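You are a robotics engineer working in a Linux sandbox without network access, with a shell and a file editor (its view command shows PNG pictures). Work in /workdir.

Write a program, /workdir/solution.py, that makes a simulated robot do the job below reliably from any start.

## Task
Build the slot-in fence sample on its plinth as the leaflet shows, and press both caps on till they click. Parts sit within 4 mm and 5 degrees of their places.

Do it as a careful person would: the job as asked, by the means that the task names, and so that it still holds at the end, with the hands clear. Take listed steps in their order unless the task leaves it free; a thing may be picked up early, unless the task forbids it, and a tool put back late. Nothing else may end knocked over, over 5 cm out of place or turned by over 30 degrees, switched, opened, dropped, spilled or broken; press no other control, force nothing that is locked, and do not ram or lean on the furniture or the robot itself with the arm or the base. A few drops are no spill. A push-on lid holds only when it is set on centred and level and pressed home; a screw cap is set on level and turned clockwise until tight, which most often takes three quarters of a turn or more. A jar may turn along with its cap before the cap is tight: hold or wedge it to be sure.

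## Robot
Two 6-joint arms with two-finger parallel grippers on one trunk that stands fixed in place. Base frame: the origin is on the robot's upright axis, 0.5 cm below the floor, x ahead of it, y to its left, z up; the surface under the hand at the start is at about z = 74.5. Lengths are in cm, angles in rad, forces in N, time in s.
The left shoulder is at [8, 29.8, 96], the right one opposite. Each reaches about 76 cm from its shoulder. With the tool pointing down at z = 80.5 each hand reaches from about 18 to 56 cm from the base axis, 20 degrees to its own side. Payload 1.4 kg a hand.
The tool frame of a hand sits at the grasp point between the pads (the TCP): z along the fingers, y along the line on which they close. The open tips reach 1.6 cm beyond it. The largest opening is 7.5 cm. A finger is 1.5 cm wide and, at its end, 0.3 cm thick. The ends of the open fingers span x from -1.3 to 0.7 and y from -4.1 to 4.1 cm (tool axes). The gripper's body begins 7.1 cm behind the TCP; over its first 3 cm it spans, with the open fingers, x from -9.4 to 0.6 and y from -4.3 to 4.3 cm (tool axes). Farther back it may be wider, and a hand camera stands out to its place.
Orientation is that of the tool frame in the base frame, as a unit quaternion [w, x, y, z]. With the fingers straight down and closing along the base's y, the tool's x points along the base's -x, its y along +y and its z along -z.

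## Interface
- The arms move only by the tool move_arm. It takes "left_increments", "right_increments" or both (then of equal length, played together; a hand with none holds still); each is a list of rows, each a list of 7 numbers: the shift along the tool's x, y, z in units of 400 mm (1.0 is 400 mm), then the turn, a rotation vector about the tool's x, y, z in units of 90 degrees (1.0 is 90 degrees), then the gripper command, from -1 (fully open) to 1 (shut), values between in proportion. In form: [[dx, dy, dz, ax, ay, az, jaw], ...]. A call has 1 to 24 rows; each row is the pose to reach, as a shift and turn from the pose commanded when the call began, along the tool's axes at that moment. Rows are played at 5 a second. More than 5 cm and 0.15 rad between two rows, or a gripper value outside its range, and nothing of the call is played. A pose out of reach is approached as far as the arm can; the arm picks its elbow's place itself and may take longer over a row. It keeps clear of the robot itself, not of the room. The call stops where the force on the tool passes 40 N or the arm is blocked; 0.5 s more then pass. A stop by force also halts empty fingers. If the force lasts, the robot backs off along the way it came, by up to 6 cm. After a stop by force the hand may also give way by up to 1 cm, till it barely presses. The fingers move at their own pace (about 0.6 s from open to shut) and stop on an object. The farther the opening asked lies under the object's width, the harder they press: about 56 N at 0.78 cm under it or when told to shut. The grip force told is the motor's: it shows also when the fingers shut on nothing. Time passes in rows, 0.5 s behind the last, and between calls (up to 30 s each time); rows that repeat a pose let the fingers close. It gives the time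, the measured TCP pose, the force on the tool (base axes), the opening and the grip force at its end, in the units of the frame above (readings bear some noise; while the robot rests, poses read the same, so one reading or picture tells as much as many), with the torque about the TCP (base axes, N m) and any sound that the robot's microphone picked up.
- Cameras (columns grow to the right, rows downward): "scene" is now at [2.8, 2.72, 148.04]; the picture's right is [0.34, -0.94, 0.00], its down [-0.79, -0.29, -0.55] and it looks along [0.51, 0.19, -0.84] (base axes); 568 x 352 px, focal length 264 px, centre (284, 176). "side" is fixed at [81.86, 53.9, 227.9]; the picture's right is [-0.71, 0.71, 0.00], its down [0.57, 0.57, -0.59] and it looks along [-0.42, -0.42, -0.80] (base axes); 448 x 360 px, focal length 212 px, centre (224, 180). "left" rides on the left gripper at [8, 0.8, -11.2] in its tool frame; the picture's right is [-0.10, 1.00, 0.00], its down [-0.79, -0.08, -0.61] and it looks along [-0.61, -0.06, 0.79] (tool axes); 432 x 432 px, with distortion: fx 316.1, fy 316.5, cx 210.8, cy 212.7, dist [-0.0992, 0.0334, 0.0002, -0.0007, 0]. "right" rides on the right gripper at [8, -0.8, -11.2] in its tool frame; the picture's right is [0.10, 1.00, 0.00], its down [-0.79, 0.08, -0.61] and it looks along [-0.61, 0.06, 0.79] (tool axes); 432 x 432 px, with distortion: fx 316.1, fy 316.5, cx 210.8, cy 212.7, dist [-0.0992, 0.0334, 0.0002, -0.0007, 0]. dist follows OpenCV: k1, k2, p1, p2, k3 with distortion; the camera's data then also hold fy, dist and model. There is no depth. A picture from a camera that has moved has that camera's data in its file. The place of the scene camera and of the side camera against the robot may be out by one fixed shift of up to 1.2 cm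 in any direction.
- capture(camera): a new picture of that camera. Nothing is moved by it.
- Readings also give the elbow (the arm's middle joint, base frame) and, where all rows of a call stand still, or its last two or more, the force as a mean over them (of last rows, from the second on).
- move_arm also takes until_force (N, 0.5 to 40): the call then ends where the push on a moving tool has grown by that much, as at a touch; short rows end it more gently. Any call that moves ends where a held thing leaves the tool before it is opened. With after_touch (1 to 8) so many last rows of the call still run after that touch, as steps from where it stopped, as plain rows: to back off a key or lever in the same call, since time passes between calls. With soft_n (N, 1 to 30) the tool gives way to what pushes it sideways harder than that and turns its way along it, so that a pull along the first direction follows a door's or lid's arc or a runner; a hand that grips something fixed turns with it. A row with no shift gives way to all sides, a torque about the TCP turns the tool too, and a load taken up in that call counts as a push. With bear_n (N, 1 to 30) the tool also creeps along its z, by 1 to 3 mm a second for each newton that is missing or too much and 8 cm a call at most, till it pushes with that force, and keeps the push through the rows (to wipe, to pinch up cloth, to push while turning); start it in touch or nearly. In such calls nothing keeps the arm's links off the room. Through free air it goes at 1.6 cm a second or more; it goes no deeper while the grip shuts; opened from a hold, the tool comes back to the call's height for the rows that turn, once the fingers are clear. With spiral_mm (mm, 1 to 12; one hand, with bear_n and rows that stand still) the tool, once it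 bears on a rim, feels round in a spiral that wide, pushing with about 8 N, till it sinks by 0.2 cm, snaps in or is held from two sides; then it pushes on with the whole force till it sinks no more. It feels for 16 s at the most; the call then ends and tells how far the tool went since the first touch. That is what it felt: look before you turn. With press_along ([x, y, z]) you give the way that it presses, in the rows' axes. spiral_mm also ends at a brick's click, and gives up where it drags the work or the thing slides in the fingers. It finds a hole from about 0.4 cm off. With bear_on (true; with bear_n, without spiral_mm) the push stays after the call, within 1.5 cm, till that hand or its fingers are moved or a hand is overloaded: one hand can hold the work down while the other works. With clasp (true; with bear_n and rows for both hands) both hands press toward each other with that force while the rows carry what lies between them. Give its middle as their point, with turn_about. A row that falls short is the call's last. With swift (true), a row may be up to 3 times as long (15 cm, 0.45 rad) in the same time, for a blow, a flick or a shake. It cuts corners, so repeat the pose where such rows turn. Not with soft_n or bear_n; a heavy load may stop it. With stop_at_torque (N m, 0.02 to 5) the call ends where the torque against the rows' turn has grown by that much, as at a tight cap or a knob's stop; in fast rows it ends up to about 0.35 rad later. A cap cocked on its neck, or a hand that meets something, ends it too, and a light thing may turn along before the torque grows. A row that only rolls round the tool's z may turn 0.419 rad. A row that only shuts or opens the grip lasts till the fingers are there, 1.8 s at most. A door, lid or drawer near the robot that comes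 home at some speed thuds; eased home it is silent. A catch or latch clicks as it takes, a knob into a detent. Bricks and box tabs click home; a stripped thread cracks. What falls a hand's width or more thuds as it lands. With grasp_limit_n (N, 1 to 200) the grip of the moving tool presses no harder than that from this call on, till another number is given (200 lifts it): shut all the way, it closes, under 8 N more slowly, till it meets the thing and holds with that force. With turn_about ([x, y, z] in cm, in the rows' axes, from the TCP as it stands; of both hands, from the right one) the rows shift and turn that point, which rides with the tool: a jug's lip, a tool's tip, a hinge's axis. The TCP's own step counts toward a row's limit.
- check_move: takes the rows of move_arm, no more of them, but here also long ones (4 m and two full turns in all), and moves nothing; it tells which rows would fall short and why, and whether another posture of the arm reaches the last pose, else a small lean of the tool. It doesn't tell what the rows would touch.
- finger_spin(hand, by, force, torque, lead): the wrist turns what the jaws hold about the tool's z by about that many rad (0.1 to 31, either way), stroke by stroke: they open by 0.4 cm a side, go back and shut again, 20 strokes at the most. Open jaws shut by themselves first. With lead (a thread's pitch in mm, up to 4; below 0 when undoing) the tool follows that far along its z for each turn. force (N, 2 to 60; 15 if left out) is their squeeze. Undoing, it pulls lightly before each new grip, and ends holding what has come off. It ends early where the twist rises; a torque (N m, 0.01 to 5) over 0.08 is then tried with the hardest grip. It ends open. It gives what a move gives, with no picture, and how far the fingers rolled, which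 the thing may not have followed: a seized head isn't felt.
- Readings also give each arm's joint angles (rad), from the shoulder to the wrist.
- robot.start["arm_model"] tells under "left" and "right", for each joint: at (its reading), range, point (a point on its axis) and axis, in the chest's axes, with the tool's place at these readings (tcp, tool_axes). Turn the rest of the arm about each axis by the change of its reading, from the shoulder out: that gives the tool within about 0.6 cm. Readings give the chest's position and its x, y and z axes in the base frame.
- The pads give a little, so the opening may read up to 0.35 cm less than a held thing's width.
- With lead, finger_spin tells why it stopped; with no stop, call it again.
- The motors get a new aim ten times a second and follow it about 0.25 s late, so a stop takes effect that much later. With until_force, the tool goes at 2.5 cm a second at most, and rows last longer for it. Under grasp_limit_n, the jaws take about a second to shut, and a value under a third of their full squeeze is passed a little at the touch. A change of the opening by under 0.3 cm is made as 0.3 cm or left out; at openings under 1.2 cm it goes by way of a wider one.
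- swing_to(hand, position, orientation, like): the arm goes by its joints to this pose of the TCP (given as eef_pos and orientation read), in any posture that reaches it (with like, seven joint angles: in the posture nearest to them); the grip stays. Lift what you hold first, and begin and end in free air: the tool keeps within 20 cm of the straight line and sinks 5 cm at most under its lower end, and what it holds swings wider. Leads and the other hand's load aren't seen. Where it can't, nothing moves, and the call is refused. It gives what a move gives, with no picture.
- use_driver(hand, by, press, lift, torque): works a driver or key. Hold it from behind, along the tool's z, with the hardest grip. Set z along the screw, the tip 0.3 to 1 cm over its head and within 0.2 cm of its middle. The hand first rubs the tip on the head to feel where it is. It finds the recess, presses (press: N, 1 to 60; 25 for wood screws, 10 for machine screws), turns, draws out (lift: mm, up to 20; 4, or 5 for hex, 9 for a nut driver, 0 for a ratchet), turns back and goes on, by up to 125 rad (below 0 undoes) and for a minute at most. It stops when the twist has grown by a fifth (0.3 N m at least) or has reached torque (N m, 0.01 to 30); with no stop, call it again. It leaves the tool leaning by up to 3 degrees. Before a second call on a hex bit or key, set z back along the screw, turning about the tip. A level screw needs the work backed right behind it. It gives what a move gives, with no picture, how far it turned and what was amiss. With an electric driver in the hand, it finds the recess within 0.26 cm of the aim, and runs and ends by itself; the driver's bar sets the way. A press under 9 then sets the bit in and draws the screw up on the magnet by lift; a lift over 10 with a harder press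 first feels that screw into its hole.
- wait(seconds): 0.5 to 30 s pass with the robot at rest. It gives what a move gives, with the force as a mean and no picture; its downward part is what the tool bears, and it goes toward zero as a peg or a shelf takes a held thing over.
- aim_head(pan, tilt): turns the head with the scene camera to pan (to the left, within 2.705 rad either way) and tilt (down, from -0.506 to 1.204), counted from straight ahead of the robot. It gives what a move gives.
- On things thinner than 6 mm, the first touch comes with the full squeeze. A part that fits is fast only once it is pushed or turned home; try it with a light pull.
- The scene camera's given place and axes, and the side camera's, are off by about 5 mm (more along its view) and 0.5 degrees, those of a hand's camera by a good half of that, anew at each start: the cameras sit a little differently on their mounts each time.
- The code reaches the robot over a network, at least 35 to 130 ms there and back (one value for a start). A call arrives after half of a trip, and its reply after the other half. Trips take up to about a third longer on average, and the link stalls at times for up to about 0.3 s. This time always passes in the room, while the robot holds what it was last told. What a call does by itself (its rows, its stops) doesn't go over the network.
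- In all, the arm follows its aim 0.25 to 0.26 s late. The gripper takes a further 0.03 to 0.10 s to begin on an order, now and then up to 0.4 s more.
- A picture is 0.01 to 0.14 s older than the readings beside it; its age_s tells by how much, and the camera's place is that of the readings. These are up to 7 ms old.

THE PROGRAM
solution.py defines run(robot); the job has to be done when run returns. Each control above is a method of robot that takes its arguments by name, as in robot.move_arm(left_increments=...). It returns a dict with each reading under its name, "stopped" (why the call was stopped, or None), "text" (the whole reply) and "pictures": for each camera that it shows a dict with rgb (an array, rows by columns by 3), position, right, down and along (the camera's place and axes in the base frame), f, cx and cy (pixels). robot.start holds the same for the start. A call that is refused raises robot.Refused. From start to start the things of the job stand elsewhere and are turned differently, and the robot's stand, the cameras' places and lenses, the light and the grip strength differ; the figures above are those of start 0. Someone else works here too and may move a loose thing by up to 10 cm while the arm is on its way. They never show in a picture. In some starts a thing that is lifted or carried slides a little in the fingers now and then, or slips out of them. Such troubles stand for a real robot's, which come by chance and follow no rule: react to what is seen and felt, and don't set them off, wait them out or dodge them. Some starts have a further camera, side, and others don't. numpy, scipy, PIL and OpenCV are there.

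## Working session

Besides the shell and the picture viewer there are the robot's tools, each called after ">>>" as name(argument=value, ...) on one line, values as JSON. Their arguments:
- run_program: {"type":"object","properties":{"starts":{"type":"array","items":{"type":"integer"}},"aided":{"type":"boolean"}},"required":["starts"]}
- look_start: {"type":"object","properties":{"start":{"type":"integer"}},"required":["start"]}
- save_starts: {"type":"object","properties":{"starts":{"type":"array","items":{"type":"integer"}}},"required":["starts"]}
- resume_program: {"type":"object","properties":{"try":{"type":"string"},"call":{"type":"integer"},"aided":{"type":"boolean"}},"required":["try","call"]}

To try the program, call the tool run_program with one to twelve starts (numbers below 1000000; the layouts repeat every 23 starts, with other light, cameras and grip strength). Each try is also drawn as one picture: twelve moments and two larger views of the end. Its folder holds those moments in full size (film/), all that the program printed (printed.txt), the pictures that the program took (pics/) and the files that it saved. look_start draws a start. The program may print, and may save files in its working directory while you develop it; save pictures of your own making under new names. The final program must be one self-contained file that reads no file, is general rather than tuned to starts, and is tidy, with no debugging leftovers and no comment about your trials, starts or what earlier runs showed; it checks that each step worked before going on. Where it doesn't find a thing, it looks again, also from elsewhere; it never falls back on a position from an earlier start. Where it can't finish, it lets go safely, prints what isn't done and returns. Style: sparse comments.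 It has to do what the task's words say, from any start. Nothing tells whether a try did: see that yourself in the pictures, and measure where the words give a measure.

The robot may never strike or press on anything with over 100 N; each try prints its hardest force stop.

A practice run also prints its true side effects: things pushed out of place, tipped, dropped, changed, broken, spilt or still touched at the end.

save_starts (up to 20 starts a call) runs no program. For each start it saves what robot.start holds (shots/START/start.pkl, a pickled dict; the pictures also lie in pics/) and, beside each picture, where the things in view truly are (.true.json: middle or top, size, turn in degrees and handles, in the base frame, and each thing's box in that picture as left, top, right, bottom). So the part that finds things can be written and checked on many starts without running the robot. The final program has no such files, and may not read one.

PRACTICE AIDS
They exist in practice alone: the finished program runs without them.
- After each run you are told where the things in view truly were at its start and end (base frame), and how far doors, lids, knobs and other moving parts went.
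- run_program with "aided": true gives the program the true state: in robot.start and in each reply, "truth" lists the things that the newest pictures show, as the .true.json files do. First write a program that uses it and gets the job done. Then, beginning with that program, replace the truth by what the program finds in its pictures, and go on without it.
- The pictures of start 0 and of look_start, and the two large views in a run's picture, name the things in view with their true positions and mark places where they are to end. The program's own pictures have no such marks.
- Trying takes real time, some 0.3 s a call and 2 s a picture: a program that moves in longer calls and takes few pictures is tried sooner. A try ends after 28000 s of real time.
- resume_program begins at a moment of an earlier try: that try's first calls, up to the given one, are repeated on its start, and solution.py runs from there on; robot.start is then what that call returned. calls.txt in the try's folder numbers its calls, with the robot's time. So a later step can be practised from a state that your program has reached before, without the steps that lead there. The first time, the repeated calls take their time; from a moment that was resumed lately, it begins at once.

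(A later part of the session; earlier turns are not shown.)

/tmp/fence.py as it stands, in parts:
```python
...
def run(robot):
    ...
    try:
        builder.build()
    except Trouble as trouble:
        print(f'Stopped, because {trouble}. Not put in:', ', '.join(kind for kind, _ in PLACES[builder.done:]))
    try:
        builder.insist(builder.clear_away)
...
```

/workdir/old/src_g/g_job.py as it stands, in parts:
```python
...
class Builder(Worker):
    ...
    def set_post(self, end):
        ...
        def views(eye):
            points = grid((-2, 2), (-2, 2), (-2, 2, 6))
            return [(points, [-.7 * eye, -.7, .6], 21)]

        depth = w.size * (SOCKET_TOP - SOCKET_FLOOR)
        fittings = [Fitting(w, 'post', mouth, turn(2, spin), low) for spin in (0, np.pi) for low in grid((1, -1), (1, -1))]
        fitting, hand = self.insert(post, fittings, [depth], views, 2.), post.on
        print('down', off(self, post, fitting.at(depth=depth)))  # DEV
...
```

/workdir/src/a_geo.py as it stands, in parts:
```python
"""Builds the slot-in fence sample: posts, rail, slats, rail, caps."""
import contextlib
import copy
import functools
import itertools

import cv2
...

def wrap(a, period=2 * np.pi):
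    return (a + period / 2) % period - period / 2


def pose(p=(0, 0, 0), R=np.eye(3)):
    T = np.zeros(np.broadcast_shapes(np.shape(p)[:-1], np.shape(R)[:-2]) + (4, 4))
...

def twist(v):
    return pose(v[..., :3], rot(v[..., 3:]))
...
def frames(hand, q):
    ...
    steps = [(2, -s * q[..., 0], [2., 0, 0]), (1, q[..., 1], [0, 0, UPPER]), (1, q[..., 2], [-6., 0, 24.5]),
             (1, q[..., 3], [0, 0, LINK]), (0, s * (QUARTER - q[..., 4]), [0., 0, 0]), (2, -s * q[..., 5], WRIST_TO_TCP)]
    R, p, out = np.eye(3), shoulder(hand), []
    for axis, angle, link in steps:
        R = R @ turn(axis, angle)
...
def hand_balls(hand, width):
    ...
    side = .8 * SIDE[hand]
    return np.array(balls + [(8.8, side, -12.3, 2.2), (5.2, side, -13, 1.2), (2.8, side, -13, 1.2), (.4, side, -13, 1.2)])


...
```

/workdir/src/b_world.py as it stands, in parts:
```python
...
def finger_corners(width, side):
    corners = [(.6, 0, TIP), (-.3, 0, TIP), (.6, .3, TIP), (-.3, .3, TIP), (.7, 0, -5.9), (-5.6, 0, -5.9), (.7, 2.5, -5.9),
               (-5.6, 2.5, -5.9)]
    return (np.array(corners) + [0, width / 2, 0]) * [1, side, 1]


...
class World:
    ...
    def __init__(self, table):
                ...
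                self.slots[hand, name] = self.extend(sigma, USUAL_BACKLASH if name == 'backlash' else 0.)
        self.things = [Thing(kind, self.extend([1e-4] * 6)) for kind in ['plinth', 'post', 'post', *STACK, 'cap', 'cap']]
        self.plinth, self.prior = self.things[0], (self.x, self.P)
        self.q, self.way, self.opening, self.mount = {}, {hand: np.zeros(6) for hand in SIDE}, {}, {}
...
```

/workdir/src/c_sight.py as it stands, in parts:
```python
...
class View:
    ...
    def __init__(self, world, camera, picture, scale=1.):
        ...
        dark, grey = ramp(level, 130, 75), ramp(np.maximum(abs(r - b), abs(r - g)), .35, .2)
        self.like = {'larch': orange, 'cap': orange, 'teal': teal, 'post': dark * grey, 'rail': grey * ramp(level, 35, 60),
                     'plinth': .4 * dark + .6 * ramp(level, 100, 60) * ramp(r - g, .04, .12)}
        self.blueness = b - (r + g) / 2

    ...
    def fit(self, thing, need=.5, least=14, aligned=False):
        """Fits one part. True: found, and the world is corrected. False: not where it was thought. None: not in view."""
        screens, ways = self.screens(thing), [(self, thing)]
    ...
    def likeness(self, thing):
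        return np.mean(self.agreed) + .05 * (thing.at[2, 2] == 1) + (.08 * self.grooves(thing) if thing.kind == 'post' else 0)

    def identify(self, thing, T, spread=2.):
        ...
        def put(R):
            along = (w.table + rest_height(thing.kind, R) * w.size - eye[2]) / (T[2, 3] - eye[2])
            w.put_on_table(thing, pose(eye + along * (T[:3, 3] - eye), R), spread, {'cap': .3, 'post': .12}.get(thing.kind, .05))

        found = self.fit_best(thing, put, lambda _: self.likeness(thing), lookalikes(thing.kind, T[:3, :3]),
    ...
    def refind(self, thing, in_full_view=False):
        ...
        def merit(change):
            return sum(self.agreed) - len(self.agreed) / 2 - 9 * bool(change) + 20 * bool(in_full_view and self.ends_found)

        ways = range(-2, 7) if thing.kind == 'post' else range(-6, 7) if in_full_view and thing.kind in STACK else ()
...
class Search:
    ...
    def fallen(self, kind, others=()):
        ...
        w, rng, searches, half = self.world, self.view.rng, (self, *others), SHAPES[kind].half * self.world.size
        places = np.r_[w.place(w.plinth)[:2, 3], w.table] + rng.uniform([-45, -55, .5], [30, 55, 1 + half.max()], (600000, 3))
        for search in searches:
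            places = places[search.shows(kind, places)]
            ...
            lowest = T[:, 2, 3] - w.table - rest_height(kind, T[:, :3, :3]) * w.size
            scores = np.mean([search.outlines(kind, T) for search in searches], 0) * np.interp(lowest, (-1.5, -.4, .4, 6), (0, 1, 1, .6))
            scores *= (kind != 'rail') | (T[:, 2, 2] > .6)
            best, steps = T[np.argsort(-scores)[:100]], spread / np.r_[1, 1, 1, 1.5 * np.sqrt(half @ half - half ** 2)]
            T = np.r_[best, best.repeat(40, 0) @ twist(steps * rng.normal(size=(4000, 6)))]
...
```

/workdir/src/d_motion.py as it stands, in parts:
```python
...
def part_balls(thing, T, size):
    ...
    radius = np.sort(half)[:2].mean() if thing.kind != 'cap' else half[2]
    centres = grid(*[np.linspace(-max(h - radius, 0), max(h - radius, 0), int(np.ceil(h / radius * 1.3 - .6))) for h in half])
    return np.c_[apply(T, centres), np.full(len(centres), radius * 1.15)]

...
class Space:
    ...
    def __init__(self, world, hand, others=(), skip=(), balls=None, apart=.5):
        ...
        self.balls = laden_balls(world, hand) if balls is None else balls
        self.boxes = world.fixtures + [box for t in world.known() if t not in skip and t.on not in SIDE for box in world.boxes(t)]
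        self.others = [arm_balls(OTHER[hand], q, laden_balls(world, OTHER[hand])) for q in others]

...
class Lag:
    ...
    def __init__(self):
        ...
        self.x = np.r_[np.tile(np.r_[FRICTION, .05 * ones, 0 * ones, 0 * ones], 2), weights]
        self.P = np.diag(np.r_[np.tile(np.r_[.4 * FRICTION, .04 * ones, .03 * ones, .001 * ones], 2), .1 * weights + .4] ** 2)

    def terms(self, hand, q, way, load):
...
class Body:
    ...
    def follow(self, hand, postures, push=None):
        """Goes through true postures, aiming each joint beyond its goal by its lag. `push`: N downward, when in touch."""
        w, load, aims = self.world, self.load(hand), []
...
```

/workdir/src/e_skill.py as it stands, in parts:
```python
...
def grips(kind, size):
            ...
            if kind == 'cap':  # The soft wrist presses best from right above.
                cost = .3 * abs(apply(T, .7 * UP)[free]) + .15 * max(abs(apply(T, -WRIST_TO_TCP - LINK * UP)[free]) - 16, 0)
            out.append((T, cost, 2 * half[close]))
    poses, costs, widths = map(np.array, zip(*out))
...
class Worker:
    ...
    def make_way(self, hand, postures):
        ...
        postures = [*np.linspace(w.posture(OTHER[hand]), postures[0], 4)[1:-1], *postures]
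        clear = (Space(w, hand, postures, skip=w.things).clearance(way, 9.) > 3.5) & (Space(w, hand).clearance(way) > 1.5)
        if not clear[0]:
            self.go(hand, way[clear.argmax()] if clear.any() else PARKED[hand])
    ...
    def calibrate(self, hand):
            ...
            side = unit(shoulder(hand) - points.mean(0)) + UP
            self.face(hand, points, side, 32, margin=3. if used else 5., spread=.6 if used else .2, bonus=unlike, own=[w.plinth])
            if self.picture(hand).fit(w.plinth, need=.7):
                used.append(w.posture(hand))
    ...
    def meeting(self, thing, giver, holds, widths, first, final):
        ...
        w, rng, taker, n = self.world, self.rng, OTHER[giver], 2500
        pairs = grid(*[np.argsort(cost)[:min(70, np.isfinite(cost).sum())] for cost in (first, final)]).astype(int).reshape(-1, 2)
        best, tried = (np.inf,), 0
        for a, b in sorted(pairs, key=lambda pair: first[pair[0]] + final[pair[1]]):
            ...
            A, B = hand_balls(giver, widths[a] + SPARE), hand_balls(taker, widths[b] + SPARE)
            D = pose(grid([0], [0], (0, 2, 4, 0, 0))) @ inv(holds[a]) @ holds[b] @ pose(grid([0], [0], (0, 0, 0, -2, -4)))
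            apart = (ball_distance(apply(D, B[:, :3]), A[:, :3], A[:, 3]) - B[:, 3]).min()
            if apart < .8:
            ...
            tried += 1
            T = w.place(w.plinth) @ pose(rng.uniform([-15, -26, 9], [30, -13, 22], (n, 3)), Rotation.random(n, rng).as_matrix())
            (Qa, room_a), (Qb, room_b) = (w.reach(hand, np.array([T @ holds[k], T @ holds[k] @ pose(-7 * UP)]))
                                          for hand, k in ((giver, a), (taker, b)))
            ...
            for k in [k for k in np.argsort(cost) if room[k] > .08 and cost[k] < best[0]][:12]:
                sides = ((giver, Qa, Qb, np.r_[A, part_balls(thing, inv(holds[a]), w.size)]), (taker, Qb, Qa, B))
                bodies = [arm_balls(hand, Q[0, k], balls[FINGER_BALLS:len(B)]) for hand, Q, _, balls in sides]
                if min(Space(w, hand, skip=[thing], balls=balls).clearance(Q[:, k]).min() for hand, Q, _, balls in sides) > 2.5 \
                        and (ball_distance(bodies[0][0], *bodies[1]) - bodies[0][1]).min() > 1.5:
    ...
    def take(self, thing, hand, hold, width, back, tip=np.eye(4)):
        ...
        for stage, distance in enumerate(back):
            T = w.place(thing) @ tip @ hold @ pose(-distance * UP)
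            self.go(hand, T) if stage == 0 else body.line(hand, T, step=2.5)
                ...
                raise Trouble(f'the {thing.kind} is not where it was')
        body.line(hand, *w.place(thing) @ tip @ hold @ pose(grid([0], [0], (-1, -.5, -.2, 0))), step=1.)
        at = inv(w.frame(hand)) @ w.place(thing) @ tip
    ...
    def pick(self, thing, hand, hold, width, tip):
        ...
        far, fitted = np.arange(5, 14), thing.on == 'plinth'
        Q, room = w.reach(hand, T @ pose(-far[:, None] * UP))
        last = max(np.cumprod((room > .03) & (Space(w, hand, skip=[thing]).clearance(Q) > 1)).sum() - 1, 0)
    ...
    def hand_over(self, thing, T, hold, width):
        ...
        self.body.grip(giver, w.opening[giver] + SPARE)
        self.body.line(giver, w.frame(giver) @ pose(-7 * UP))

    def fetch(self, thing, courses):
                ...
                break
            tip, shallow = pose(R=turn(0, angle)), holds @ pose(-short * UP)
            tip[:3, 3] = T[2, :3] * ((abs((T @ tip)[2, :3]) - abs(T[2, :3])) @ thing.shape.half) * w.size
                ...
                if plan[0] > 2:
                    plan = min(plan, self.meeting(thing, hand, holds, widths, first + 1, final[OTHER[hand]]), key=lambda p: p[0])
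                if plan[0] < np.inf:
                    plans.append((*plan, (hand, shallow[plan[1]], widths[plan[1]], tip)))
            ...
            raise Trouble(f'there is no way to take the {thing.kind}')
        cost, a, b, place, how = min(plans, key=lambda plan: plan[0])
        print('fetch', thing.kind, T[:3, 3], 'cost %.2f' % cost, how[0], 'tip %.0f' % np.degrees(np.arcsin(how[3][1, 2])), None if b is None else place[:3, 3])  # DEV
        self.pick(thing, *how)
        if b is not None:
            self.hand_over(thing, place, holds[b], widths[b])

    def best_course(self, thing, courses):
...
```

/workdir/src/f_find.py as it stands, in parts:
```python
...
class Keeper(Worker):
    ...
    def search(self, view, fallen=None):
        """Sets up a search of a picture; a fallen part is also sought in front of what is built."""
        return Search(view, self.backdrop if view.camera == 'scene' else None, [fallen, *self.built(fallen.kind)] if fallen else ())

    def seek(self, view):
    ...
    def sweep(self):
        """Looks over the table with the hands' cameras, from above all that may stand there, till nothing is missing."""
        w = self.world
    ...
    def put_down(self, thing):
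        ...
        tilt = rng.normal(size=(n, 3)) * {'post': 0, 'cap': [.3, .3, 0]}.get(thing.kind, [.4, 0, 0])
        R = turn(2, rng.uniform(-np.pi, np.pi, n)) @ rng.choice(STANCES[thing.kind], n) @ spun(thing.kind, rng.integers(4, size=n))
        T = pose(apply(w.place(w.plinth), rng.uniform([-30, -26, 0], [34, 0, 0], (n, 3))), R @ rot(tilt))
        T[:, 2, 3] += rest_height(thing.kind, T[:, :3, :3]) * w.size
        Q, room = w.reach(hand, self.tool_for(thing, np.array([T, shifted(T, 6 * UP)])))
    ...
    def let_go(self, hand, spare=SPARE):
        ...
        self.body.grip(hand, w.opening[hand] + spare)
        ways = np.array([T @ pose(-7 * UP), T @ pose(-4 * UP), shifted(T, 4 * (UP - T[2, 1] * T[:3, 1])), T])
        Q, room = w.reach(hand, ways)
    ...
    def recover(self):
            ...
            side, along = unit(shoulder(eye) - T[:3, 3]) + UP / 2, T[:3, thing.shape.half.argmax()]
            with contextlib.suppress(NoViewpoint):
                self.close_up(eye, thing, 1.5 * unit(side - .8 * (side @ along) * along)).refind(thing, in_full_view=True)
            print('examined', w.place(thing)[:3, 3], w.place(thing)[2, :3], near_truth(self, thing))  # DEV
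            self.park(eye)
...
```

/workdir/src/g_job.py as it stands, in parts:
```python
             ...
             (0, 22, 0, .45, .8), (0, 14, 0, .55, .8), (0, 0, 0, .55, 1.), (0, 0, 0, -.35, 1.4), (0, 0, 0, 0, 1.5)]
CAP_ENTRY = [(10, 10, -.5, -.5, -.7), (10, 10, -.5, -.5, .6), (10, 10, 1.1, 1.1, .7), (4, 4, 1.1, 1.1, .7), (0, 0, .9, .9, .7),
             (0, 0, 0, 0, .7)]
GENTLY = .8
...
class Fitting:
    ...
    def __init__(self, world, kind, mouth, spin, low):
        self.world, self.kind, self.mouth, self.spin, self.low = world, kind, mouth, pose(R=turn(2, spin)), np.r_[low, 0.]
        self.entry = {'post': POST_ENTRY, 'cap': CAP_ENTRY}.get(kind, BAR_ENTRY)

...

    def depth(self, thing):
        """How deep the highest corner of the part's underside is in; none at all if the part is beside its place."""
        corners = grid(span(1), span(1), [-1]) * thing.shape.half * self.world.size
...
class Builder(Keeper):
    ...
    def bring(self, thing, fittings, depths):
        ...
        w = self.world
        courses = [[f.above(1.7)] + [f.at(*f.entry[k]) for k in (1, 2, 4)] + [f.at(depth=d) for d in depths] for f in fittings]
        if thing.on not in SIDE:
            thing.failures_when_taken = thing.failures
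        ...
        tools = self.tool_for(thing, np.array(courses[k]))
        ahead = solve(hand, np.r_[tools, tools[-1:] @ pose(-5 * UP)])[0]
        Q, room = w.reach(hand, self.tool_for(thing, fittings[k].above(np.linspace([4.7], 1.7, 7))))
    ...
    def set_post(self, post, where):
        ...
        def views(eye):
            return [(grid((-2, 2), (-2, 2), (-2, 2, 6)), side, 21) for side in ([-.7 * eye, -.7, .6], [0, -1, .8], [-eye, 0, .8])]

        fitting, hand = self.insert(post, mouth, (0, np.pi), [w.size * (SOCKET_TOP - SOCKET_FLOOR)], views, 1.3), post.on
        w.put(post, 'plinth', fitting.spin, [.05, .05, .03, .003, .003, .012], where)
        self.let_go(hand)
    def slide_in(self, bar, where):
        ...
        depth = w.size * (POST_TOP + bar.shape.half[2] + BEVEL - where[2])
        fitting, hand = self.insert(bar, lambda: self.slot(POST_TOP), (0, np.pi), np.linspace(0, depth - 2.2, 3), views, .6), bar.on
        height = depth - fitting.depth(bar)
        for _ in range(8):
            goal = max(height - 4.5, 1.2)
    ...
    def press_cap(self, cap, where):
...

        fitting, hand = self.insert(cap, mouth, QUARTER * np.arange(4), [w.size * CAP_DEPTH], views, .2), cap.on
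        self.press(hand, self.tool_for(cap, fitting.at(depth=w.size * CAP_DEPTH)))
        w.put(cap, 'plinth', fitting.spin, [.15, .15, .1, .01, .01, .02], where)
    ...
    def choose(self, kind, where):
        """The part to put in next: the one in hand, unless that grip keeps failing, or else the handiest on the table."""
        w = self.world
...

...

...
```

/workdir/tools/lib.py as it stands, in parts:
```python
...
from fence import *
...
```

```bash
cd /workdir/tools && export OMP_NUM_THREADS=1 && cat ed.py && grep '^EXC' ../runs/028_start22/printed.txt; python - <<'E'
from ed import sub
sub('a_geo.py',
'''"""Builds the slot-in fence sample: posts, rail, slats, rail, caps."""
''','''"""Builds the slot-in fence sample: posts, rail, slats, rail, caps.

Edge models of the parts are fitted to each picture, which tells where the parts lie and how the arms err. One hand
fits a part while the other hand's camera watches, and each part is seen in its place before the next is fetched.
"""
''',
'''def wrap(a, period=2 * np.pi):
    return (a + period / 2) % period - period / 2


''','',
'''             (1, q[..., 3], [0, 0, LINK]), (0, s * (QUARTER - q[..., 4]), [0., 0, 0]), (2, -s * q[..., 5], WRIST_TO_TCP)]
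''','''             (1, q[..., 3], [0, 0, LINK]), (0, s * (QUARTER - q[..., 4]), [0., 0, 0]),
             (2, -s * q[..., 5], WRIST_TO_TCP)]
''',
'''    return np.array(balls + [(8.8, side, -12.3, 2.2), (5.2, side, -13, 1.2), (2.8, side, -13, 1.2), (.4, side, -13, 1.2)])
''','''    camera = [(8.8, side, -12.3, 2.2)] + [(x, side, -13, 1.2) for x in (5.2, 2.8, .4)]
    return np.array(balls + camera)
''')
sub('z_dev.py',"LOG=dict(","def wrap(a, period=2 * np.pi): return (a + period / 2) % period - period / 2\nLOG=dict(")
sub('b_world.py',
'''    corners = [(.6, 0, TIP), (-.3, 0, TIP), (.6, .3, TIP), (-.3, .3, TIP), (.7, 0, -5.9), (-5.6, 0, -5.9), (.7, 2.5, -5.9),
               (-5.6, 2.5, -5.9)]
    return (np.array(corners) + [0, width / 2, 0]) * [1, side, 1]
''','''    tip, root = grid((.6, -.3), (0, .3), [TIP]), grid((.7, -5.6), (0, 2.5), [-5.9])
    return (np.r_[tip, root] + [0, width / 2, 0]) * [1, side, 1]
''',
'''        self.things = [Thing(kind, self.extend([1e-4] * 6)) for kind in ['plinth', 'post', 'post', *STACK, 'cap', 'cap']]
''','''        kinds = ['plinth', 'post', 'post', *STACK, 'cap', 'cap']
        self.things = [Thing(kind, self.extend([1e-4] * 6)) for kind in kinds]
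''')
sub('c_sight.py',
'''        self.like = {'larch': orange, 'cap': orange, 'teal': teal, 'post': dark * grey, 'rail': grey * ramp(level, 35, 60),
                     'plinth': .4 * dark + .6 * ramp(level, 100, 60) * ramp(r - g, .04, .12)}
''','''        brown = ramp(level, 100, 60) * ramp(r - g, .04, .12)
        self.like = {'larch': orange, 'cap': orange, 'teal': teal, 'post': dark * grey,
                     'rail': grey * ramp(level, 35, 60), 'plinth': .4 * dark + .6 * brown}
''',
'''"""Fits one part. True: found, and the world is corrected. False: not where it was thought. None: not in view."""''',
'''"""Fits one part. True: found, and the world corrected. False: not where it was thought. None: not in view."""''',
'''        return np.mean(self.agreed) + .05 * (thing.at[2, 2] == 1) + (.08 * self.grooves(thing) if thing.kind == 'post' else 0)
''','''        grooves = self.grooves(thing) if thing.kind == 'post' else 0
        return np.mean(self.agreed) + .05 * (thing.at[2, 2] == 1) + .08 * grooves
''',
'''            w.put_on_table(thing, pose(eye + along * (T[:3, 3] - eye), R), spread, {'cap': .3, 'post': .12}.get(thing.kind, .05))
''','''            swing = {'cap': .3, 'post': .12}.get(thing.kind, .05)
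            w.put_on_table(thing, pose(eye + along * (T[:3, 3] - eye), R), spread, swing)
''',
'''            return sum(self.agreed) - len(self.agreed) / 2 - 9 * bool(change) + 20 * bool(in_full_view and self.ends_found)
''','''            support = sum(self.agreed) - len(self.agreed) / 2
            return support - 9 * bool(change) + 20 * bool(in_full_view and self.ends_found)
''',
'''        places = np.r_[w.place(w.plinth)[:2, 3], w.table] + rng.uniform([-45, -55, .5], [30, 55, 1 + half.max()], (600000, 3))
''','''        centre = np.r_[w.place(w.plinth)[:2, 3], w.table]
        places = centre + rng.uniform([-45, -55, .5], [30, 55, 1 + half.max()], (600000, 3))
''',
'''            scores = np.mean([search.outlines(kind, T) for search in searches], 0) * np.interp(lowest, (-1.5, -.4, .4, 6), (0, 1, 1, .6))
            scores *= (kind != 'rail') | (T[:, 2, 2] > .6)
''','''            scores = np.mean([search.outlines(kind, T) for search in searches], 0)
            scores *= np.interp(lowest, (-1.5, -.4, .4, 6), (0, 1, 1, .6)) * ((kind != 'rail') | (T[:, 2, 2] > .6))
''')
sub('d_motion.py',
'''    centres = grid(*[np.linspace(-max(h - radius, 0), max(h - radius, 0), int(np.ceil(h / radius * 1.3 - .6))) for h in half])
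''','''    centres = grid(*[np.linspace(*span(max(h - radius, 0)), int(np.ceil(h / radius * 1.3 - .6))) for h in half])
''',
'''        self.boxes = world.fixtures + [box for t in world.known() if t not in skip and t.on not in SIDE for box in world.boxes(t)]
''','''        standing = [t for t in world.known() if t not in skip and t.on not in SIDE]
        self.boxes = world.fixtures + [box for t in standing for box in world.boxes(t)]
''',
'''        self.P = np.diag(np.r_[np.tile(np.r_[.4 * FRICTION, .04 * ones, .03 * ones, .001 * ones], 2), .1 * weights + .4] ** 2)
''','''        sigma = np.r_[np.tile(np.r_[.4 * FRICTION, .04 * ones, .03 * ones, .001 * ones], 2), .1 * weights + .4]
        self.P = np.diag(sigma ** 2)
''',
'''"""Goes through true postures, aiming each joint beyond its goal by its lag. `push`: N downward, when in touch."""''',
'''"""Goes through true postures, aiming each joint beyond its goal by its lag. `push`: N downward, in touch."""''')
sub('e_skill.py',
'''                cost = .3 * abs(apply(T, .7 * UP)[free]) + .15 * max(abs(apply(T, -WRIST_TO_TCP - LINK * UP)[free]) - 16, 0)
''','''                pads, wrist = abs(apply(T, [.7 * UP, -WRIST_TO_TCP - LINK * UP])[:, free])
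                cost = .3 * pads + .15 * max(wrist - 16, 0)
''',
'''        clear = (Space(w, hand, postures, skip=w.things).clearance(way, 9.) > 3.5) & (Space(w, hand).clearance(way) > 1.5)
''','''        clear = Space(w, hand, postures, skip=w.things).clearance(way, 9.) > 3.5
        clear &= Space(w, hand).clearance(way) > 1.5
''',
'''            self.face(hand, points, side, 32, margin=3. if used else 5., spread=.6 if used else .2, bonus=unlike, own=[w.plinth])
''','''            margin, spread = (3., .6) if used else (5., .2)
            self.face(hand, points, side, 32, margin, spread=spread, bonus=unlike, own=[w.plinth])
''',
'''        pairs = grid(*[np.argsort(cost)[:min(70, np.isfinite(cost).sum())] for cost in (first, final)]).astype(int).reshape(-1, 2)
''','''        pairs = itertools.product(*[np.argsort(cost)[:min(70, np.isfinite(cost).sum())] for cost in (first, final)])
''',
'''            D = pose(grid([0], [0], (0, 2, 4, 0, 0))) @ inv(holds[a]) @ holds[b] @ pose(grid([0], [0], (0, 0, 0, -2, -4)))
''','''            D = inv(holds[a] @ drawn_back([0, 2, 4, 0, 0])) @ holds[b] @ drawn_back([0, 0, 0, 2, 4])
''',
'''            T = w.place(w.plinth) @ pose(rng.uniform([-15, -26, 9], [30, -13, 22], (n, 3)), Rotation.random(n, rng).as_matrix())
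''','''            places = rng.uniform([-15, -26, 9], [30, -13, 22], (n, 3))
            T = w.place(w.plinth) @ pose(places, Rotation.random(n, rng).as_matrix())
''',
'''                if min(Space(w, hand, skip=[thing], balls=balls).clearance(Q[:, k]).min() for hand, Q, _, balls in sides) > 2.5 \\
                        and (ball_distance(bodies[0][0], *bodies[1]) - bodies[0][1]).min() > 1.5:
''','''                free = np.min([Space(w, hand, skip=[thing], balls=balls).clearance(Q) for hand, Q, balls in sides])
                if free > 2.5 and (ball_distance(bodies[0][0], *bodies[1]) - bodies[0][1]).min() > 1.5:
''',
'''sides = ((giver, Qa, Qb, np.r_[A, part_balls(thing, inv(holds[a]), w.size)]), (taker, Qb, Qa, B))
                bodies = [arm_balls(hand, Q[0, k], balls[FINGER_BALLS:len(B)]) for hand, Q, _, balls in sides]
''','''sides = (giver, Qa[:, k], np.r_[A, part_balls(thing, inv(holds[a]), w.size)]), (taker, Qb[:, k], B)
                bodies = [arm_balls(hand, Q[0], balls[FINGER_BALLS:len(B)]) for hand, Q, balls in sides]
''',
'''            for hand in SIDE:
                first = self.rate(hand, thing, shallow, widths + 2 * abs(tip[1, 2]), [shifted(T @ tip, 4 * UP), T @ tip])
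                first += costs + risk
''','''            lift = [shifted(T @ tip, 4 * UP), T @ tip]
            for hand in SIDE:
                first = self.rate(hand, thing, shallow, widths + 2 * abs(tip[1, 2]), lift) + costs + risk
''',
'''                    plan = min(plan, self.meeting(thing, hand, holds, widths, first + 1, final[OTHER[hand]]), key=lambda p: p[0])
''','''                    handed = self.meeting(thing, hand, holds, widths, first + 1, final[OTHER[hand]])
                    plan = handed if handed[0] < plan[0] else plan
''',
'''        cost, a, b, place, how = min(plans, key=lambda plan: plan[0])
        print('fetch', thing.kind, T[:3, 3], 'cost %.2f' % cost, how[0], 'tip %.0f' % np.degrees(np.arcsin(how[3][1, 2])), None if b is None else place[:3, 3])  # DEV
        self.pick(thing, *how)
        if b is not None:
            self.hand_over(thing, place, holds[b], widths[b])
''','''        *_, second, place, how = min(plans, key=lambda plan: plan[0])
        print('fetch', thing.kind, T[:3, 3], 'cost %.2f' % _[0], how[0], 'tip %.0f' % np.degrees(np.arcsin(how[3][1, 2])), None if second is None else place[:3, 3])  # DEV
        self.pick(thing, *how)
        if second is not None:
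            self.hand_over(thing, place, holds[second], widths[second])
''',
"tools[-1:] @ pose(-5 * UP)","tools[-1:] @ drawn_back(5)",
"T @ holds[k] @ pose(-7 * UP)","T @ holds[k] @ drawn_back(7)",
"hold @ pose(-distance * UP)","hold @ drawn_back(distance)",
"hold @ pose(grid([0], [0], (-1, -.5, -.2, 0)))","hold @ drawn_back([1, .5, .2, 0])",
"T @ pose(-far[:, None] * UP)","T @ drawn_back(far)",
"w.frame(giver) @ pose(-7 * UP)","w.frame(giver) @ drawn_back(7)",
"holds @ pose(-short * UP)","holds @ drawn_back(short)")
sub('a_geo.py','''def twist(v):''','''def drawn_back(distance):
    return pose(np.multiply.outer(distance, -UP))


def twist(v):''')
sub('f_find.py',
'''        return Search(view, self.backdrop if view.camera == 'scene' else None, [fallen, *self.built(fallen.kind)] if fallen else ())
''','''        before = [fallen, *self.built(fallen.kind)] if fallen else ()
        return Search(view, self.backdrop if view.camera == 'scene' else None, before)
''',
'''"""Looks over the table with the hands' cameras, from above all that may stand there, till nothing is missing."""''',
'''"""Looks over the table with the hands' cameras, from well above it, till nothing is missing."""''',
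'''        R = turn(2, rng.uniform(-np.pi, np.pi, n)) @ rng.choice(STANCES[thing.kind], n) @ spun(thing.kind, rng.integers(4, size=n))
''','''        R = turn(2, rng.uniform(-np.pi, np.pi, n)) @ rng.choice(STANCES[thing.kind], n)
        R = R @ spun(thing.kind, rng.integers(4, size=n))
''',
'''            with contextlib.suppress(NoViewpoint):
                self.close_up(eye, thing, 1.5 * unit(side - .8 * (side @ along) * along)).refind(thing, in_full_view=True)
''','''            broadside = 1.5 * unit(side - .8 * (side @ along) * along)
            with contextlib.suppress(NoViewpoint):
                self.close_up(eye, thing, broadside).refind(thing, in_full_view=True)
''',
"[T @ pose(-7 * UP), T @ pose(-4 * UP), shifted(T, 4 * (UP - T[2, 1] * T[:3, 1])), T])","[T @ drawn_back(7), T @ drawn_back(4), shifted(T, 4 * (UP - T[2, 1] * T[:3, 1])), T])")
sub('g_job.py',
'''(4, 4, 1.1, 1.1, .7), (0, 0, .9, .9, .7),
             (0, 0, 0, 0, .7)]''','''(4, 4, 1.1, 1.1, .7),
             (0, 0, .9, .9, .7), (0, 0, 0, 0, .7)]''',
'''        self.world, self.kind, self.mouth, self.spin, self.low = world, kind, mouth, pose(R=turn(2, spin)), np.r_[low, 0.]
''','''        self.world, self.kind, self.mouth = world, kind, mouth
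        self.spin, self.low = pose(R=turn(2, spin)), np.r_[low, 0.]
''',
'''        courses = [[f.above(1.7)] + [f.at(*f.entry[k]) for k in (1, 2, 4)] + [f.at(depth=d) for d in depths] for f in fittings]
''','''        courses = [fitting.course(depths) for fitting in fittings]
''',
'''    def depth(self, thing):
''','''    def course(self, depths):
        return [self.above(1.7)] + [self.at(*self.entry[k]) for k in (1, 2, 4)] + [self.at(depth=d) for d in depths]

    def depth(self, thing):
''',
"tools[-1:] @ pose(-5 * UP)","tools[-1:] @ drawn_back(5)",
'''            return [(grid((-2, 2), (-2, 2), (-2, 2, 6)), side, 21) for side in ([-.7 * eye, -.7, .6], [0, -1, .8], [-eye, 0, .8])]

        fitting, hand = self.insert(post, mouth, (0, np.pi), [w.size * (SOCKET_TOP - SOCKET_FLOOR)], views, 1.3), post.on
''','''            points = grid((-2, 2), (-2, 2), (-2, 2, 6))
            return [(points, side, 21) for side in ([-.7 * eye, -.7, .6], [0, -1, .8], [-eye, 0, .8])]

        fitting = self.insert(post, mouth, (0, np.pi), [w.size * (SOCKET_TOP - SOCKET_FLOOR)], views, need=1.3)
        hand = post.on
''',
'''        fitting, hand = self.insert(bar, lambda: self.slot(POST_TOP), (0, np.pi), np.linspace(0, depth - 2.2, 3), views, .6), bar.on
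        height = depth - fitting.depth(bar)
''','''        depths = np.linspace(0, depth - 2.2, 3)
        fitting = self.insert(bar, lambda: self.slot(POST_TOP), (0, np.pi), depths, views, need=.6)
        hand, height = bar.on, depth - fitting.depth(bar)
''',
'''        fitting, hand = self.insert(cap, mouth, QUARTER * np.arange(4), [w.size * CAP_DEPTH], views, .2), cap.on
''','''        fitting = self.insert(cap, mouth, QUARTER * np.arange(4), [w.size * CAP_DEPTH], views, need=.2)
        hand = cap.on
''',
'''"""The part to put in next: the one in hand, unless that grip keeps failing, or else the handiest on the table."""''',
'''"""The part to put in next: the one in hand, unless that grip keeps failing, or the handiest on the table."""''',
'''        return min(self.loose(kind), key=lambda t: norm((w.place(t)[:3, 3] - goal)[:2]) + 100 * (t.failures // 3) * (kind != 'post'))
''','''
        def bother(thing):
            return thing.failures // 3 * (kind != 'post'), norm((w.place(thing)[:3, 3] - goal)[:2])

        return min(self.loose(kind), key=bother)
''')
E
echo "def wrap(a, period=2 * np.pi): return (a + period / 2) % period - period / 2" >> lib.py
cd .. && tools/build.sh && awk 'length>120{print NR": "length}' solution.py
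```

```text
def sub(p,*pairs):
    p='/workdir/src/'+p; s=open(p).read()
    for a,b in zip(pairs[::2],pairs[1::2]):
        assert s.count(a)==1,(p,a,s.count(a)); s=s.replace(a,b)
    open(p,'w').write(s)
EXC KeyError()
1907 solution.py
```

```bash
cd /workdir/tools && export OMP_NUM_THREADS=1 && python - <<'E'
from ed import sub
sub('g_job.py','''        builder.build()
    except Trouble as trouble:
''','''        builder.build()
        print('The fence is built and both caps have clicked.')
    except (Trouble, robot.Refused, np.linalg.LinAlgError) as trouble:
''')
E
A=$(for r in 038_start123 038_start128; do grep -B1 '^inspect' ../runs/$r/dev.txt | grep -v '^--' | paste - - | awk -v r=$r '/^ *look/{for(i=1;i<=NF;i++) if($i=="inspect") print r":"$2":"$(i+1)":0"}' | awk 'NR%2==1'; done | tr '\n' ' ')
mkdir -p /tmp/oldt && cp ins.py /tmp/oldt/ && sed 's#/workdir/src/#/workdir/old/v039/#; s#/tmp/fence.py#/tmp/oldt/fence.py#; s#insert(0,./tmp.)#insert(0,"/tmp/oldt")#' lib.py > /tmp/oldt/lib.py
(cd /tmp/oldt && python ins.py $A 035_start35:39:cap:1 > /tmp/o.txt 2>&1) & python ins.py $A 035_start35:39:cap:1 > /tmp/n.txt 2>&1; wait; diff /tmp/o.txt /tmp/n.txt && echo same; grep -c fetch /tmp/n.txt; python d7.py 027 2>&1 | tail -12 | cut -c1-160
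```

```text
7c7
<   File "/tmp/oldt/ins.py", line 16, in <module>
---
>   File "/workdir/tools/ins.py", line 16, in <module>
10c10
<   File "/tmp/oldt/fence.py", line 1731, in slide_in
---
>   File "/tmp/fence.py", line 1758, in slide_in
1
10 0.4 cap0.7F cap0.3F 7s | 11 0.8 cap0.5F 6s | 14 1.1 cap0.5F 7s | 16 0.6 cap0.4F 7s | 17 1.0 cap1.3F 6s | 18 1.3 cap0.6F cap0.7F 6s | 19 0.9 cap0.5F 7s | 20 0
```

```bash
cd /workdir && cat tools/build.sh && tools/build.sh && wc solution.py && grep -n "DEV\|truth\|open(\|imwrite\|pickle" solution.py; python -c "import ast;ast.parse(open('solution.py').read())"; python -m pyflakes solution.py 2>&1 | head; grep -n "#" solution.py | head -80
```

```text
#!/bin/bash
# build.sh [experiment file [checkpoint]]: no argument builds the final program
cd /workdir; if [ -z "$1" ]; then cat src/[a-g]_*.py | grep -v '# DEV$' > solution.py; else cat src/[a-g]_*.py src/z_dev.py "$1" > solution.py; fi
if [ -n "$2" ]; then python -c "
import base64,zlib,pickle,sys
b=open('runs/$2.pkl','rb').read(); print('\nSAVED=%r'%base64.b64encode(zlib.compress(b))); print('call',pickle.loads(b)['n'],file=sys.stderr)" >> solution.py; fi
python -m py_compile solution.py && wc -l solution.py
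1908 solution.py
 1908 12367 97762 solution.py
python3.13: No module named pyflakes
16:# ---------------------------------------------------------------- geometry
118:# ---------------------------------------------------------------- the arms' build
205:# ---------------------------------------------------------------- the parts, at nominal size
317:# ---------------------------------------------------------------- what is believed about the world
445:# ---------------------------------------------------------------- seeing
755:# ---------------------------------------------------------------- searching
757:# The leaflet's print, on a sheet 40 wide: each patch's middle, half size and darkness.
884:# ---------------------------------------------------------------- moving
1156:# ---------------------------------------------------------------- looking, picking up and handing over
1184:            if kind == 'cap':  # The soft wrist presses best from right above.
1430:# ---------------------------------------------------------------- keeping track of the parts
1603:# ---------------------------------------------------------------- the job
1610:# Ways in. Each row: tilt along and across the plinth (degrees), the low corner's shift toward its two walls, its depth.
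1756:            if height > goal + 1.:  # More push would only wedge it.
1802:                mistaken = w.local(thing)[2, 3] < w.size * thing.scaled[2] - 1  # That is the part beneath.
```

```bash
cd /workdir && python - <<'E'
import symtable,builtins,importlib.util
src=open('solution.py').read()
spec=importlib.util.spec_from_file_location('s','solution.py');m=importlib.util.module_from_spec(spec);spec.loader.exec_module(m)
def walk(t):
    for s in t.get_symbols():
        if s.is_global() and s.is_referenced() and not hasattr(m,s.get_name()) and not hasattr(builtins,s.get_name()): print('undefined',t.get_name(),s.get_name())
    for c in t.get_children(): walk(c)
walk(symtable.symtable(src,'s','exec'))
E
sed -n 1,15p solution.py; sed -n 1600,1908p solution.py
```

```text
undefined top z
undefined top x
undefined top half
undefined top top
undefined top b
undefined top kind
"""Builds the slot-in fence sample: posts, rail, slats, rail, caps.

Edge models of the parts are fitted to each picture, which tells where the parts lie and how the arms err. One hand
fits a part while the other hand's camera watches, and each part is seen in its place before the next is fetched.
"""
import contextlib
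import copy
import functools
import itertools

import cv2
import numpy as np
from scipy.spatial import ConvexHull
from scipy.spatial.transform import Rotation

            self.lift_clear(thing.on)


# ---------------------------------------------------------------- the job

POST_MIDDLE = SOCKET_FLOOR + POST_LENGTH / 2
HEIGHTS = np.array([BAR_THICK if kind == 'rail' else SLAT_HEIGHT for kind in STACK])
LEVELS = SOCKET_FLOOR + FOOT + np.cumsum(HEIGHTS) - HEIGHTS / 2
PLACES = ([('post', np.array([x, 0, POST_MIDDLE])) for x in span(SOCKET_X)] + list(zip(STACK, LEVELS[:, None] * UP))
          + [('cap', np.array([x, 0, POST_TOP - CAP_DEPTH + CAP_HEIGHT / 2])) for x in span(SOCKET_X)])
# Ways in. Each row: tilt along and across the plinth (degrees), the low corner's shift toward its two walls, its depth.
POST_ENTRY = [(9, 9, -.5, -.5, -.8), (9, 9, -.5, -.5, .7), (9, 9, .6, .6, .9), (4, 4, .6, .6, 1.1), (0, 0, .5, .5, 1.3),
              (0, 0, 0, 0, 2.6)]
BAR_ENTRY = [(5, 22, -.4, -.7, -.8), (5, 22, -.4, -.7, .8), (5, 22, .25, -.7, .8), (0, 22, .25, -.7, .8),
             (0, 22, 0, .45, .8), (0, 14, 0, .55, .8), (0, 0, 0, .55, 1.), (0, 0, 0, -.35, 1.4), (0, 0, 0, 0, 1.5)]
CAP_ENTRY = [(10, 10, -.5, -.5, -.7), (10, 10, -.5, -.5, .6), (10, 10, 1.1, 1.1, .7), (4, 4, 1.1, 1.1, .7),
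             (0, 0, .9, .9, .7), (0, 0, 0, 0, .7)]
GENTLY = .8
TRIES = 10
SEATED_DOUBT = np.array([.1, .1, .15, .01, .01, .01])
POST_PLAY = np.array([.03, .03, .001, .003, .003, .008])


class Fitting:
    """A way into a close fit: tilted, so that one corner dips in first, leans on its walls and guides the rest."""

    def __init__(self, world, kind, mouth, spin, low):
        self.world, self.kind, self.mouth = world, kind, mouth
        self.spin, self.low = pose(R=turn(2, spin)), np.r_[low, 0.]
        self.entry = {'post': POST_ENTRY, 'cap': CAP_ENTRY}.get(kind, BAR_ENTRY)

    def at(self, pitch=0., roll=0., along=0., across=0., depth=0.):
        half = (SHAPES[self.kind].half + BEVEL * (self.kind != 'cap')) * self.world.size
        corner, shift = self.low * half, self.low * [along, across, 0] * (-1 if self.kind == 'cap' else 1)
        lean = turn(1, deg(pitch) * self.low[0]) @ turn(0, -deg(roll) * self.low[1])
        return self.mouth() @ pose(corner + shift - depth * UP, lean) @ pose(half * UP - corner) @ self.spin

    def above(self, height=0.):
        return shifted(self.at(*self.entry[0]), height * UP)

    def course(self, depths):
        return [self.above(1.7)] + [self.at(*self.entry[k]) for k in (1, 2, 4)] + [self.at(depth=d) for d in depths]

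    def depth(self, thing):
        """How deep the highest corner of the part's underside is in; none at all if the part is beside its place."""
        corners = grid(span(1), span(1), [-1]) * thing.shape.half * self.world.size
        miss = apply(inv(self.at()) @ self.world.place(thing), corners) - corners
        return -miss[:, 2].max() if abs(miss[:, :2]).max() < 1.6 else 0.


class Builder(Keeper):
    def __init__(self, robot):
        super().__init__(robot)
        self.done, self.part = 0, None

    def slot(self, level):
        """The pose midway between the posts at a height."""
        w = self.world
        a, b = (apply(w.place(post), w.size * (level - POST_MIDDLE) * UP) for post in self.posts())
        return pose((a + b) / 2, turn(2, heading(b - a)))

    def bring(self, thing, fittings, depths):
        """Fetches a part and holds it over its place. Gives the fitting chosen, and the arm's postures along it."""
        w = self.world
        courses = [fitting.course(depths) for fitting in fittings]
        if thing.on not in SIDE:
            thing.failures_when_taken = thing.failures
            self.fetch(thing, courses)
        hand, k = thing.on, self.best_course(thing, courses)
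        if k is None:
            self.put_down(thing)
            raise Trouble(f'the {thing.kind} lay badly in the hand')
        tools = self.tool_for(thing, np.array(courses[k]))
        ahead = solve(hand, np.r_[tools, tools[-1:] @ drawn_back(5)])[0]
        Q, room = w.reach(hand, self.tool_for(thing, fittings[k].above(np.linspace([4.7], 1.7, 7))))
        high = Q[(room >= 0).argmax()]
        self.make_way(OTHER[hand], [high, *ahead])
        self.go(hand, high, 2.)
        self.body.line(hand, self.tool_for(thing, fittings[k].above(.5)))
        return fittings[k], ahead

    def watch(self, thing, mouth, views, ahead):
        """Looks from one side after another till it is well known where the part is over its place."""
        w, eye, seen = self.world, OTHER[thing.on], False
        w.loosen(thing, HELD_DOUBT, .4)
        for post in self.posts():
            w.loosen(post, POST_PLAY)
        for points, side, distance in views(SIDE[eye]):
            try:
                self.face(eye, apply(mouth(), points * w.size), mouth()[:3, :3] @ side, distance,
                          spread=.25, own=[thing, w.plinth, *self.posts()], others=ahead)
            except NoViewpoint:
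                continue
            view = self.glance(eye)
            seen |= bool(view.found and self.spot(view, thing))
            doubt = w.spread(lambda x: (inv(w.place(w.plinth, x)) @ w.place(thing, x))[..., :3, 3]).max()
            if seen and doubt < .08:
                return
        if not seen or doubt > .3:
            raise Trouble(f'the {thing.kind} is not made out over its place')

    def enter(self, thing, fitting):
        path = [self.tool_for(thing, fitting.at(*row)) for row in fitting.entry for _ in range(2)]
        self.body.line(thing.on, path[0], step=.6)
        self.body.line(thing.on, *path[2:], step=.6, push=GENTLY)

    def insert(self, thing, mouth, spins, depths, views, need):
        """Gets a part into the mouth of its place, deeper than `need`, while the other hand's camera watches."""
        w = self.world
        fittings = [Fitting(w, thing.kind, mouth, spin, low) for spin in spins for low in grid((1, -1), (1, -1))]
        fitting, ahead = self.bring(thing, fittings, depths)
        self.watch(thing, mouth, views, ahead)
        self.enter(thing, fitting)
        w.loosen(thing, HELD_DOUBT / 2)
        for post in self.posts():
            w.loosen(post, 2 * POST_PLAY)
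        astray = self.glance(OTHER[thing.on]).fit(thing) is False and thing.kind not in STACK
        if astray or fitting.depth(thing) < need:
            raise Trouble(f'the {thing.kind} did not go in')
        return fitting

    def set_post(self, post, where):
        w = self.world

        def mouth():
            return w.place(w.plinth) @ pose(w.size * np.array([where[0], 0, SOCKET_TOP]))

        def views(eye):
            points = grid((-2, 2), (-2, 2), (-2, 2, 6))
            return [(points, side, 21) for side in ([-.7 * eye, -.7, .6], [0, -1, .8], [-eye, 0, .8])]

        fitting = self.insert(post, mouth, (0, np.pi), [w.size * (SOCKET_TOP - SOCKET_FLOOR)], views, need=1.3)
        hand = post.on
        w.put(post, 'plinth', fitting.spin, [.05, .05, .03, .003, .003, .012], where)
        self.let_go(hand)

    def slide_in(self, bar, where):
        w, body = self.world, self.body

        def views(eye):
            points = grid(-eye * np.array([12, 8, -9]), (-2, 2), (-3, 3))
            return [(points, [-eye, 0, .7], 29), (points, [-.7 * eye, -1, .5], 27), (points[:8], [0, -1, 0], 20)]

        def tool(above):
            return self.tool_for(bar, self.slot(where[2] + above / w.size) @ fitting.spin)

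        depth = w.size * (POST_TOP + bar.shape.half[2] + BEVEL - where[2])
        depths = np.linspace(0, depth - 2.2, 3)
        fitting = self.insert(bar, lambda: self.slot(POST_TOP), (0, np.pi), depths, views, need=.6)
        hand, height = bar.on, depth - fitting.depth(bar)
        for _ in range(8):
            goal = max(height - 4.5, 1.2)
            body.line(hand, tool(goal), step=1.1, push=GENTLY / 2)
            height = depth - fitting.depth(bar)
            if height < 2. and goal < 1.3:
                break
            if height > goal + 1.:  # More push would only wedge it.
                body.settle(hand, tool(height), push=0.)
        if height > 3.:
            raise Trouble(f'the {bar.kind} stuck in the grooves')
        w.put(bar, 'plinth', fitting.spin, [.1, .07, .03, .02, .003, .004], where)
        self.let_go(hand, .7)

    def press(self, hand, T):
        """Presses down ever harder till a click is heard."""
        body, q, force = self.body, solve(hand, T)[0], 0
        with contextlib.suppress(Trouble):
            while force < 45 and not body.clicks:
                body.follow(hand, [q] * 3, push=force + np.array([2, 4, 6]))
                force += 6
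            body.follow(hand, [q] * 6, push=np.linspace(force, 0, 7)[1:])
        if not body.clicks:
            raise Trouble('the cap has not clicked')

    def press_cap(self, cap, where):
        w, post = self.world, self.posts()[int(where[0] > 0)]

        def mouth():
            return w.place(post) @ pose(w.size * POST_LENGTH / 2 * UP) @ inv(post.at)

        def views(eye):
            points = grid((-2.5, 2.5), (-2.5, 2.5), (-4, 0, 2))
            return [(points, side, 17) for side in ([-eye, -.2, .3], [0, -1, .3])]

        fitting = self.insert(cap, mouth, QUARTER * np.arange(4), [w.size * CAP_DEPTH], views, need=.2)
        hand = cap.on
        self.press(hand, self.tool_for(cap, fitting.at(depth=w.size * CAP_DEPTH)))
        w.put(cap, 'plinth', fitting.spin, [.15, .15, .1, .01, .01, .02], where)
        self.let_go(hand)

    def seated(self, thing):
        """Looks at a part from the front. True: it is in its place. False: it is near it. None: it is not there."""
        w, hand = self.world, nearer_hand(self.world.place(thing)[:3, 3])
        self.park(OTHER[hand])
        for post in self.posts():
            w.loosen(post, 2 * POST_PLAY)
        view = self.close_up(hand, thing, w.place(w.plinth)[:3, :3] @ [0, -1, .7])
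        for doubt, need in ((SEATED_DOUBT, .6), (8 * SEATED_DOUBT, .8)):
            if view.fit_moved(thing, doubt, need=need):
                if thing.kind == 'post' and view.grooves(thing) < -.4:
                    w.x[thing.slot][5] += QUARTER
                far, turned = gap(w.local(thing), shifted(thing.at, w.size * thing.scaled))
                mistaken = w.local(thing)[2, 3] < w.size * thing.scaled[2] - 1  # That is the part beneath.
                return None if mistaken else bool(far < .4 and turned < deg(5))
        return None

    def lose(self, thing):
        """A part that slips out right over its place may have fallen into it."""
        w, where = self.world, PLACES[self.done][1]
        T = inv(w.place(w.plinth)) @ w.place(thing)
        thing.on = None
        if norm(T[:2, 3] - w.size * where[:2]) < 2:
            w.put(thing, 'plinth', pose(R=turn(2, QUARTER * round(heading(T[:3, 0]) / QUARTER))), SEATED_DOUBT, where)

    def choose(self, kind, where):
        """The part to put in next: the one in hand, unless that grip keeps failing, or the handiest on the table."""
        w = self.world
        for thing in [t for t in w.things if t.on in SIDE]:
            if thing.failures < thing.failures_when_taken + 2:
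                return thing
            self.put_down(thing)
        self.sweep()
        for thing in self.missing(kind):
            self.trace(thing)
        if not self.loose(kind):
            raise Trouble(f'no {kind} is found')
        goal = np.zeros(3) if kind in STACK else apply(w.place(w.plinth), where)

        def bother(thing):
            return thing.failures // 3 * (kind != 'post'), norm((w.place(thing)[:3, 3] - goal)[:2])

        return min(self.loose(kind), key=bother)

    def fill(self, kind, where):
        """Puts a part in its place. One that was left there and sits badly is taken out and put in anew."""
        self.survey()
        if not self.world.plinth.on:
            raise Trouble('the plinth is not found')
        if self.part and self.part.on == 'plinth':
            seated = self.seated(self.part)
            if seated and (kind != 'cap' or self.body.clicks):
                return
            if kind == 'cap' and self.body.clicks:
                raise Trouble('the cap has clicked but is not seen in its place')
            if seated is None:
                self.part.on = None
                self.survey()
        if not (self.part and self.part.on == 'plinth'):
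            self.part = self.choose(kind, where)
        if self.part.on == 'table':
            self.inspect(self.part)
        {'post': self.set_post, 'cap': self.press_cap}.get(kind, self.slide_in)(self.part, where)
        if not self.seated(self.part):
            raise Trouble(f'the {kind} is not in its place')

    def get_ready(self):
        w = self.world
        self.park(*SIDE)
        w.forget()
        self.backdrop = None
        self.survey()
        if not w.plinth.on:
            self.robot.aim_head(pan=self.rng.uniform(-.2, .7), tilt=self.rng.uniform(.8, 1.1))
            raise Trouble('the plinth is not found')
        for hand in SIDE:
            self.calibrate(hand)
        if not self.picture('scene').fit(w.plinth, need=.8):
            raise Trouble('the plinth has been moved')

    def insist(self, step, *arguments):
        """Does a step, and after each mishap sorts things out and tries again."""
        for _ in range(TRIES):
            try:
                return step(*arguments)
            except Trouble as trouble:
                last = trouble
            if self.part:
                self.part.failures += 1
            for _ in range(3):
                with contextlib.suppress(Trouble):
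                    self.recover()
                    break
        raise last

    def build(self):
        self.insist(self.get_ready)
        for kind, where in PLACES[self.done:]:
            self.part, self.body.clicks = None, 0
            self.insist(self.fill, kind, where)
            self.done += 1

    def clear_away(self):
        for hand in SIDE:
            if self.world.held(hand):
                self.put_down(self.world.held(hand))
        self.park(*SIDE)


def run(robot):
    builder = Builder(robot)
    try:
        builder.build()
        print('The fence is built and both caps have clicked.')
    except (Trouble, robot.Refused, np.linalg.LinAlgError) as trouble:
        print(f'Stopped, because {trouble}. Not put in:', ', '.join(kind for kind, _ in PLACES[builder.done:]))
    try:
        builder.insist(builder.clear_away)
    except Trouble as trouble:
        print(f'The hands are not clear, because {trouble}.')
```

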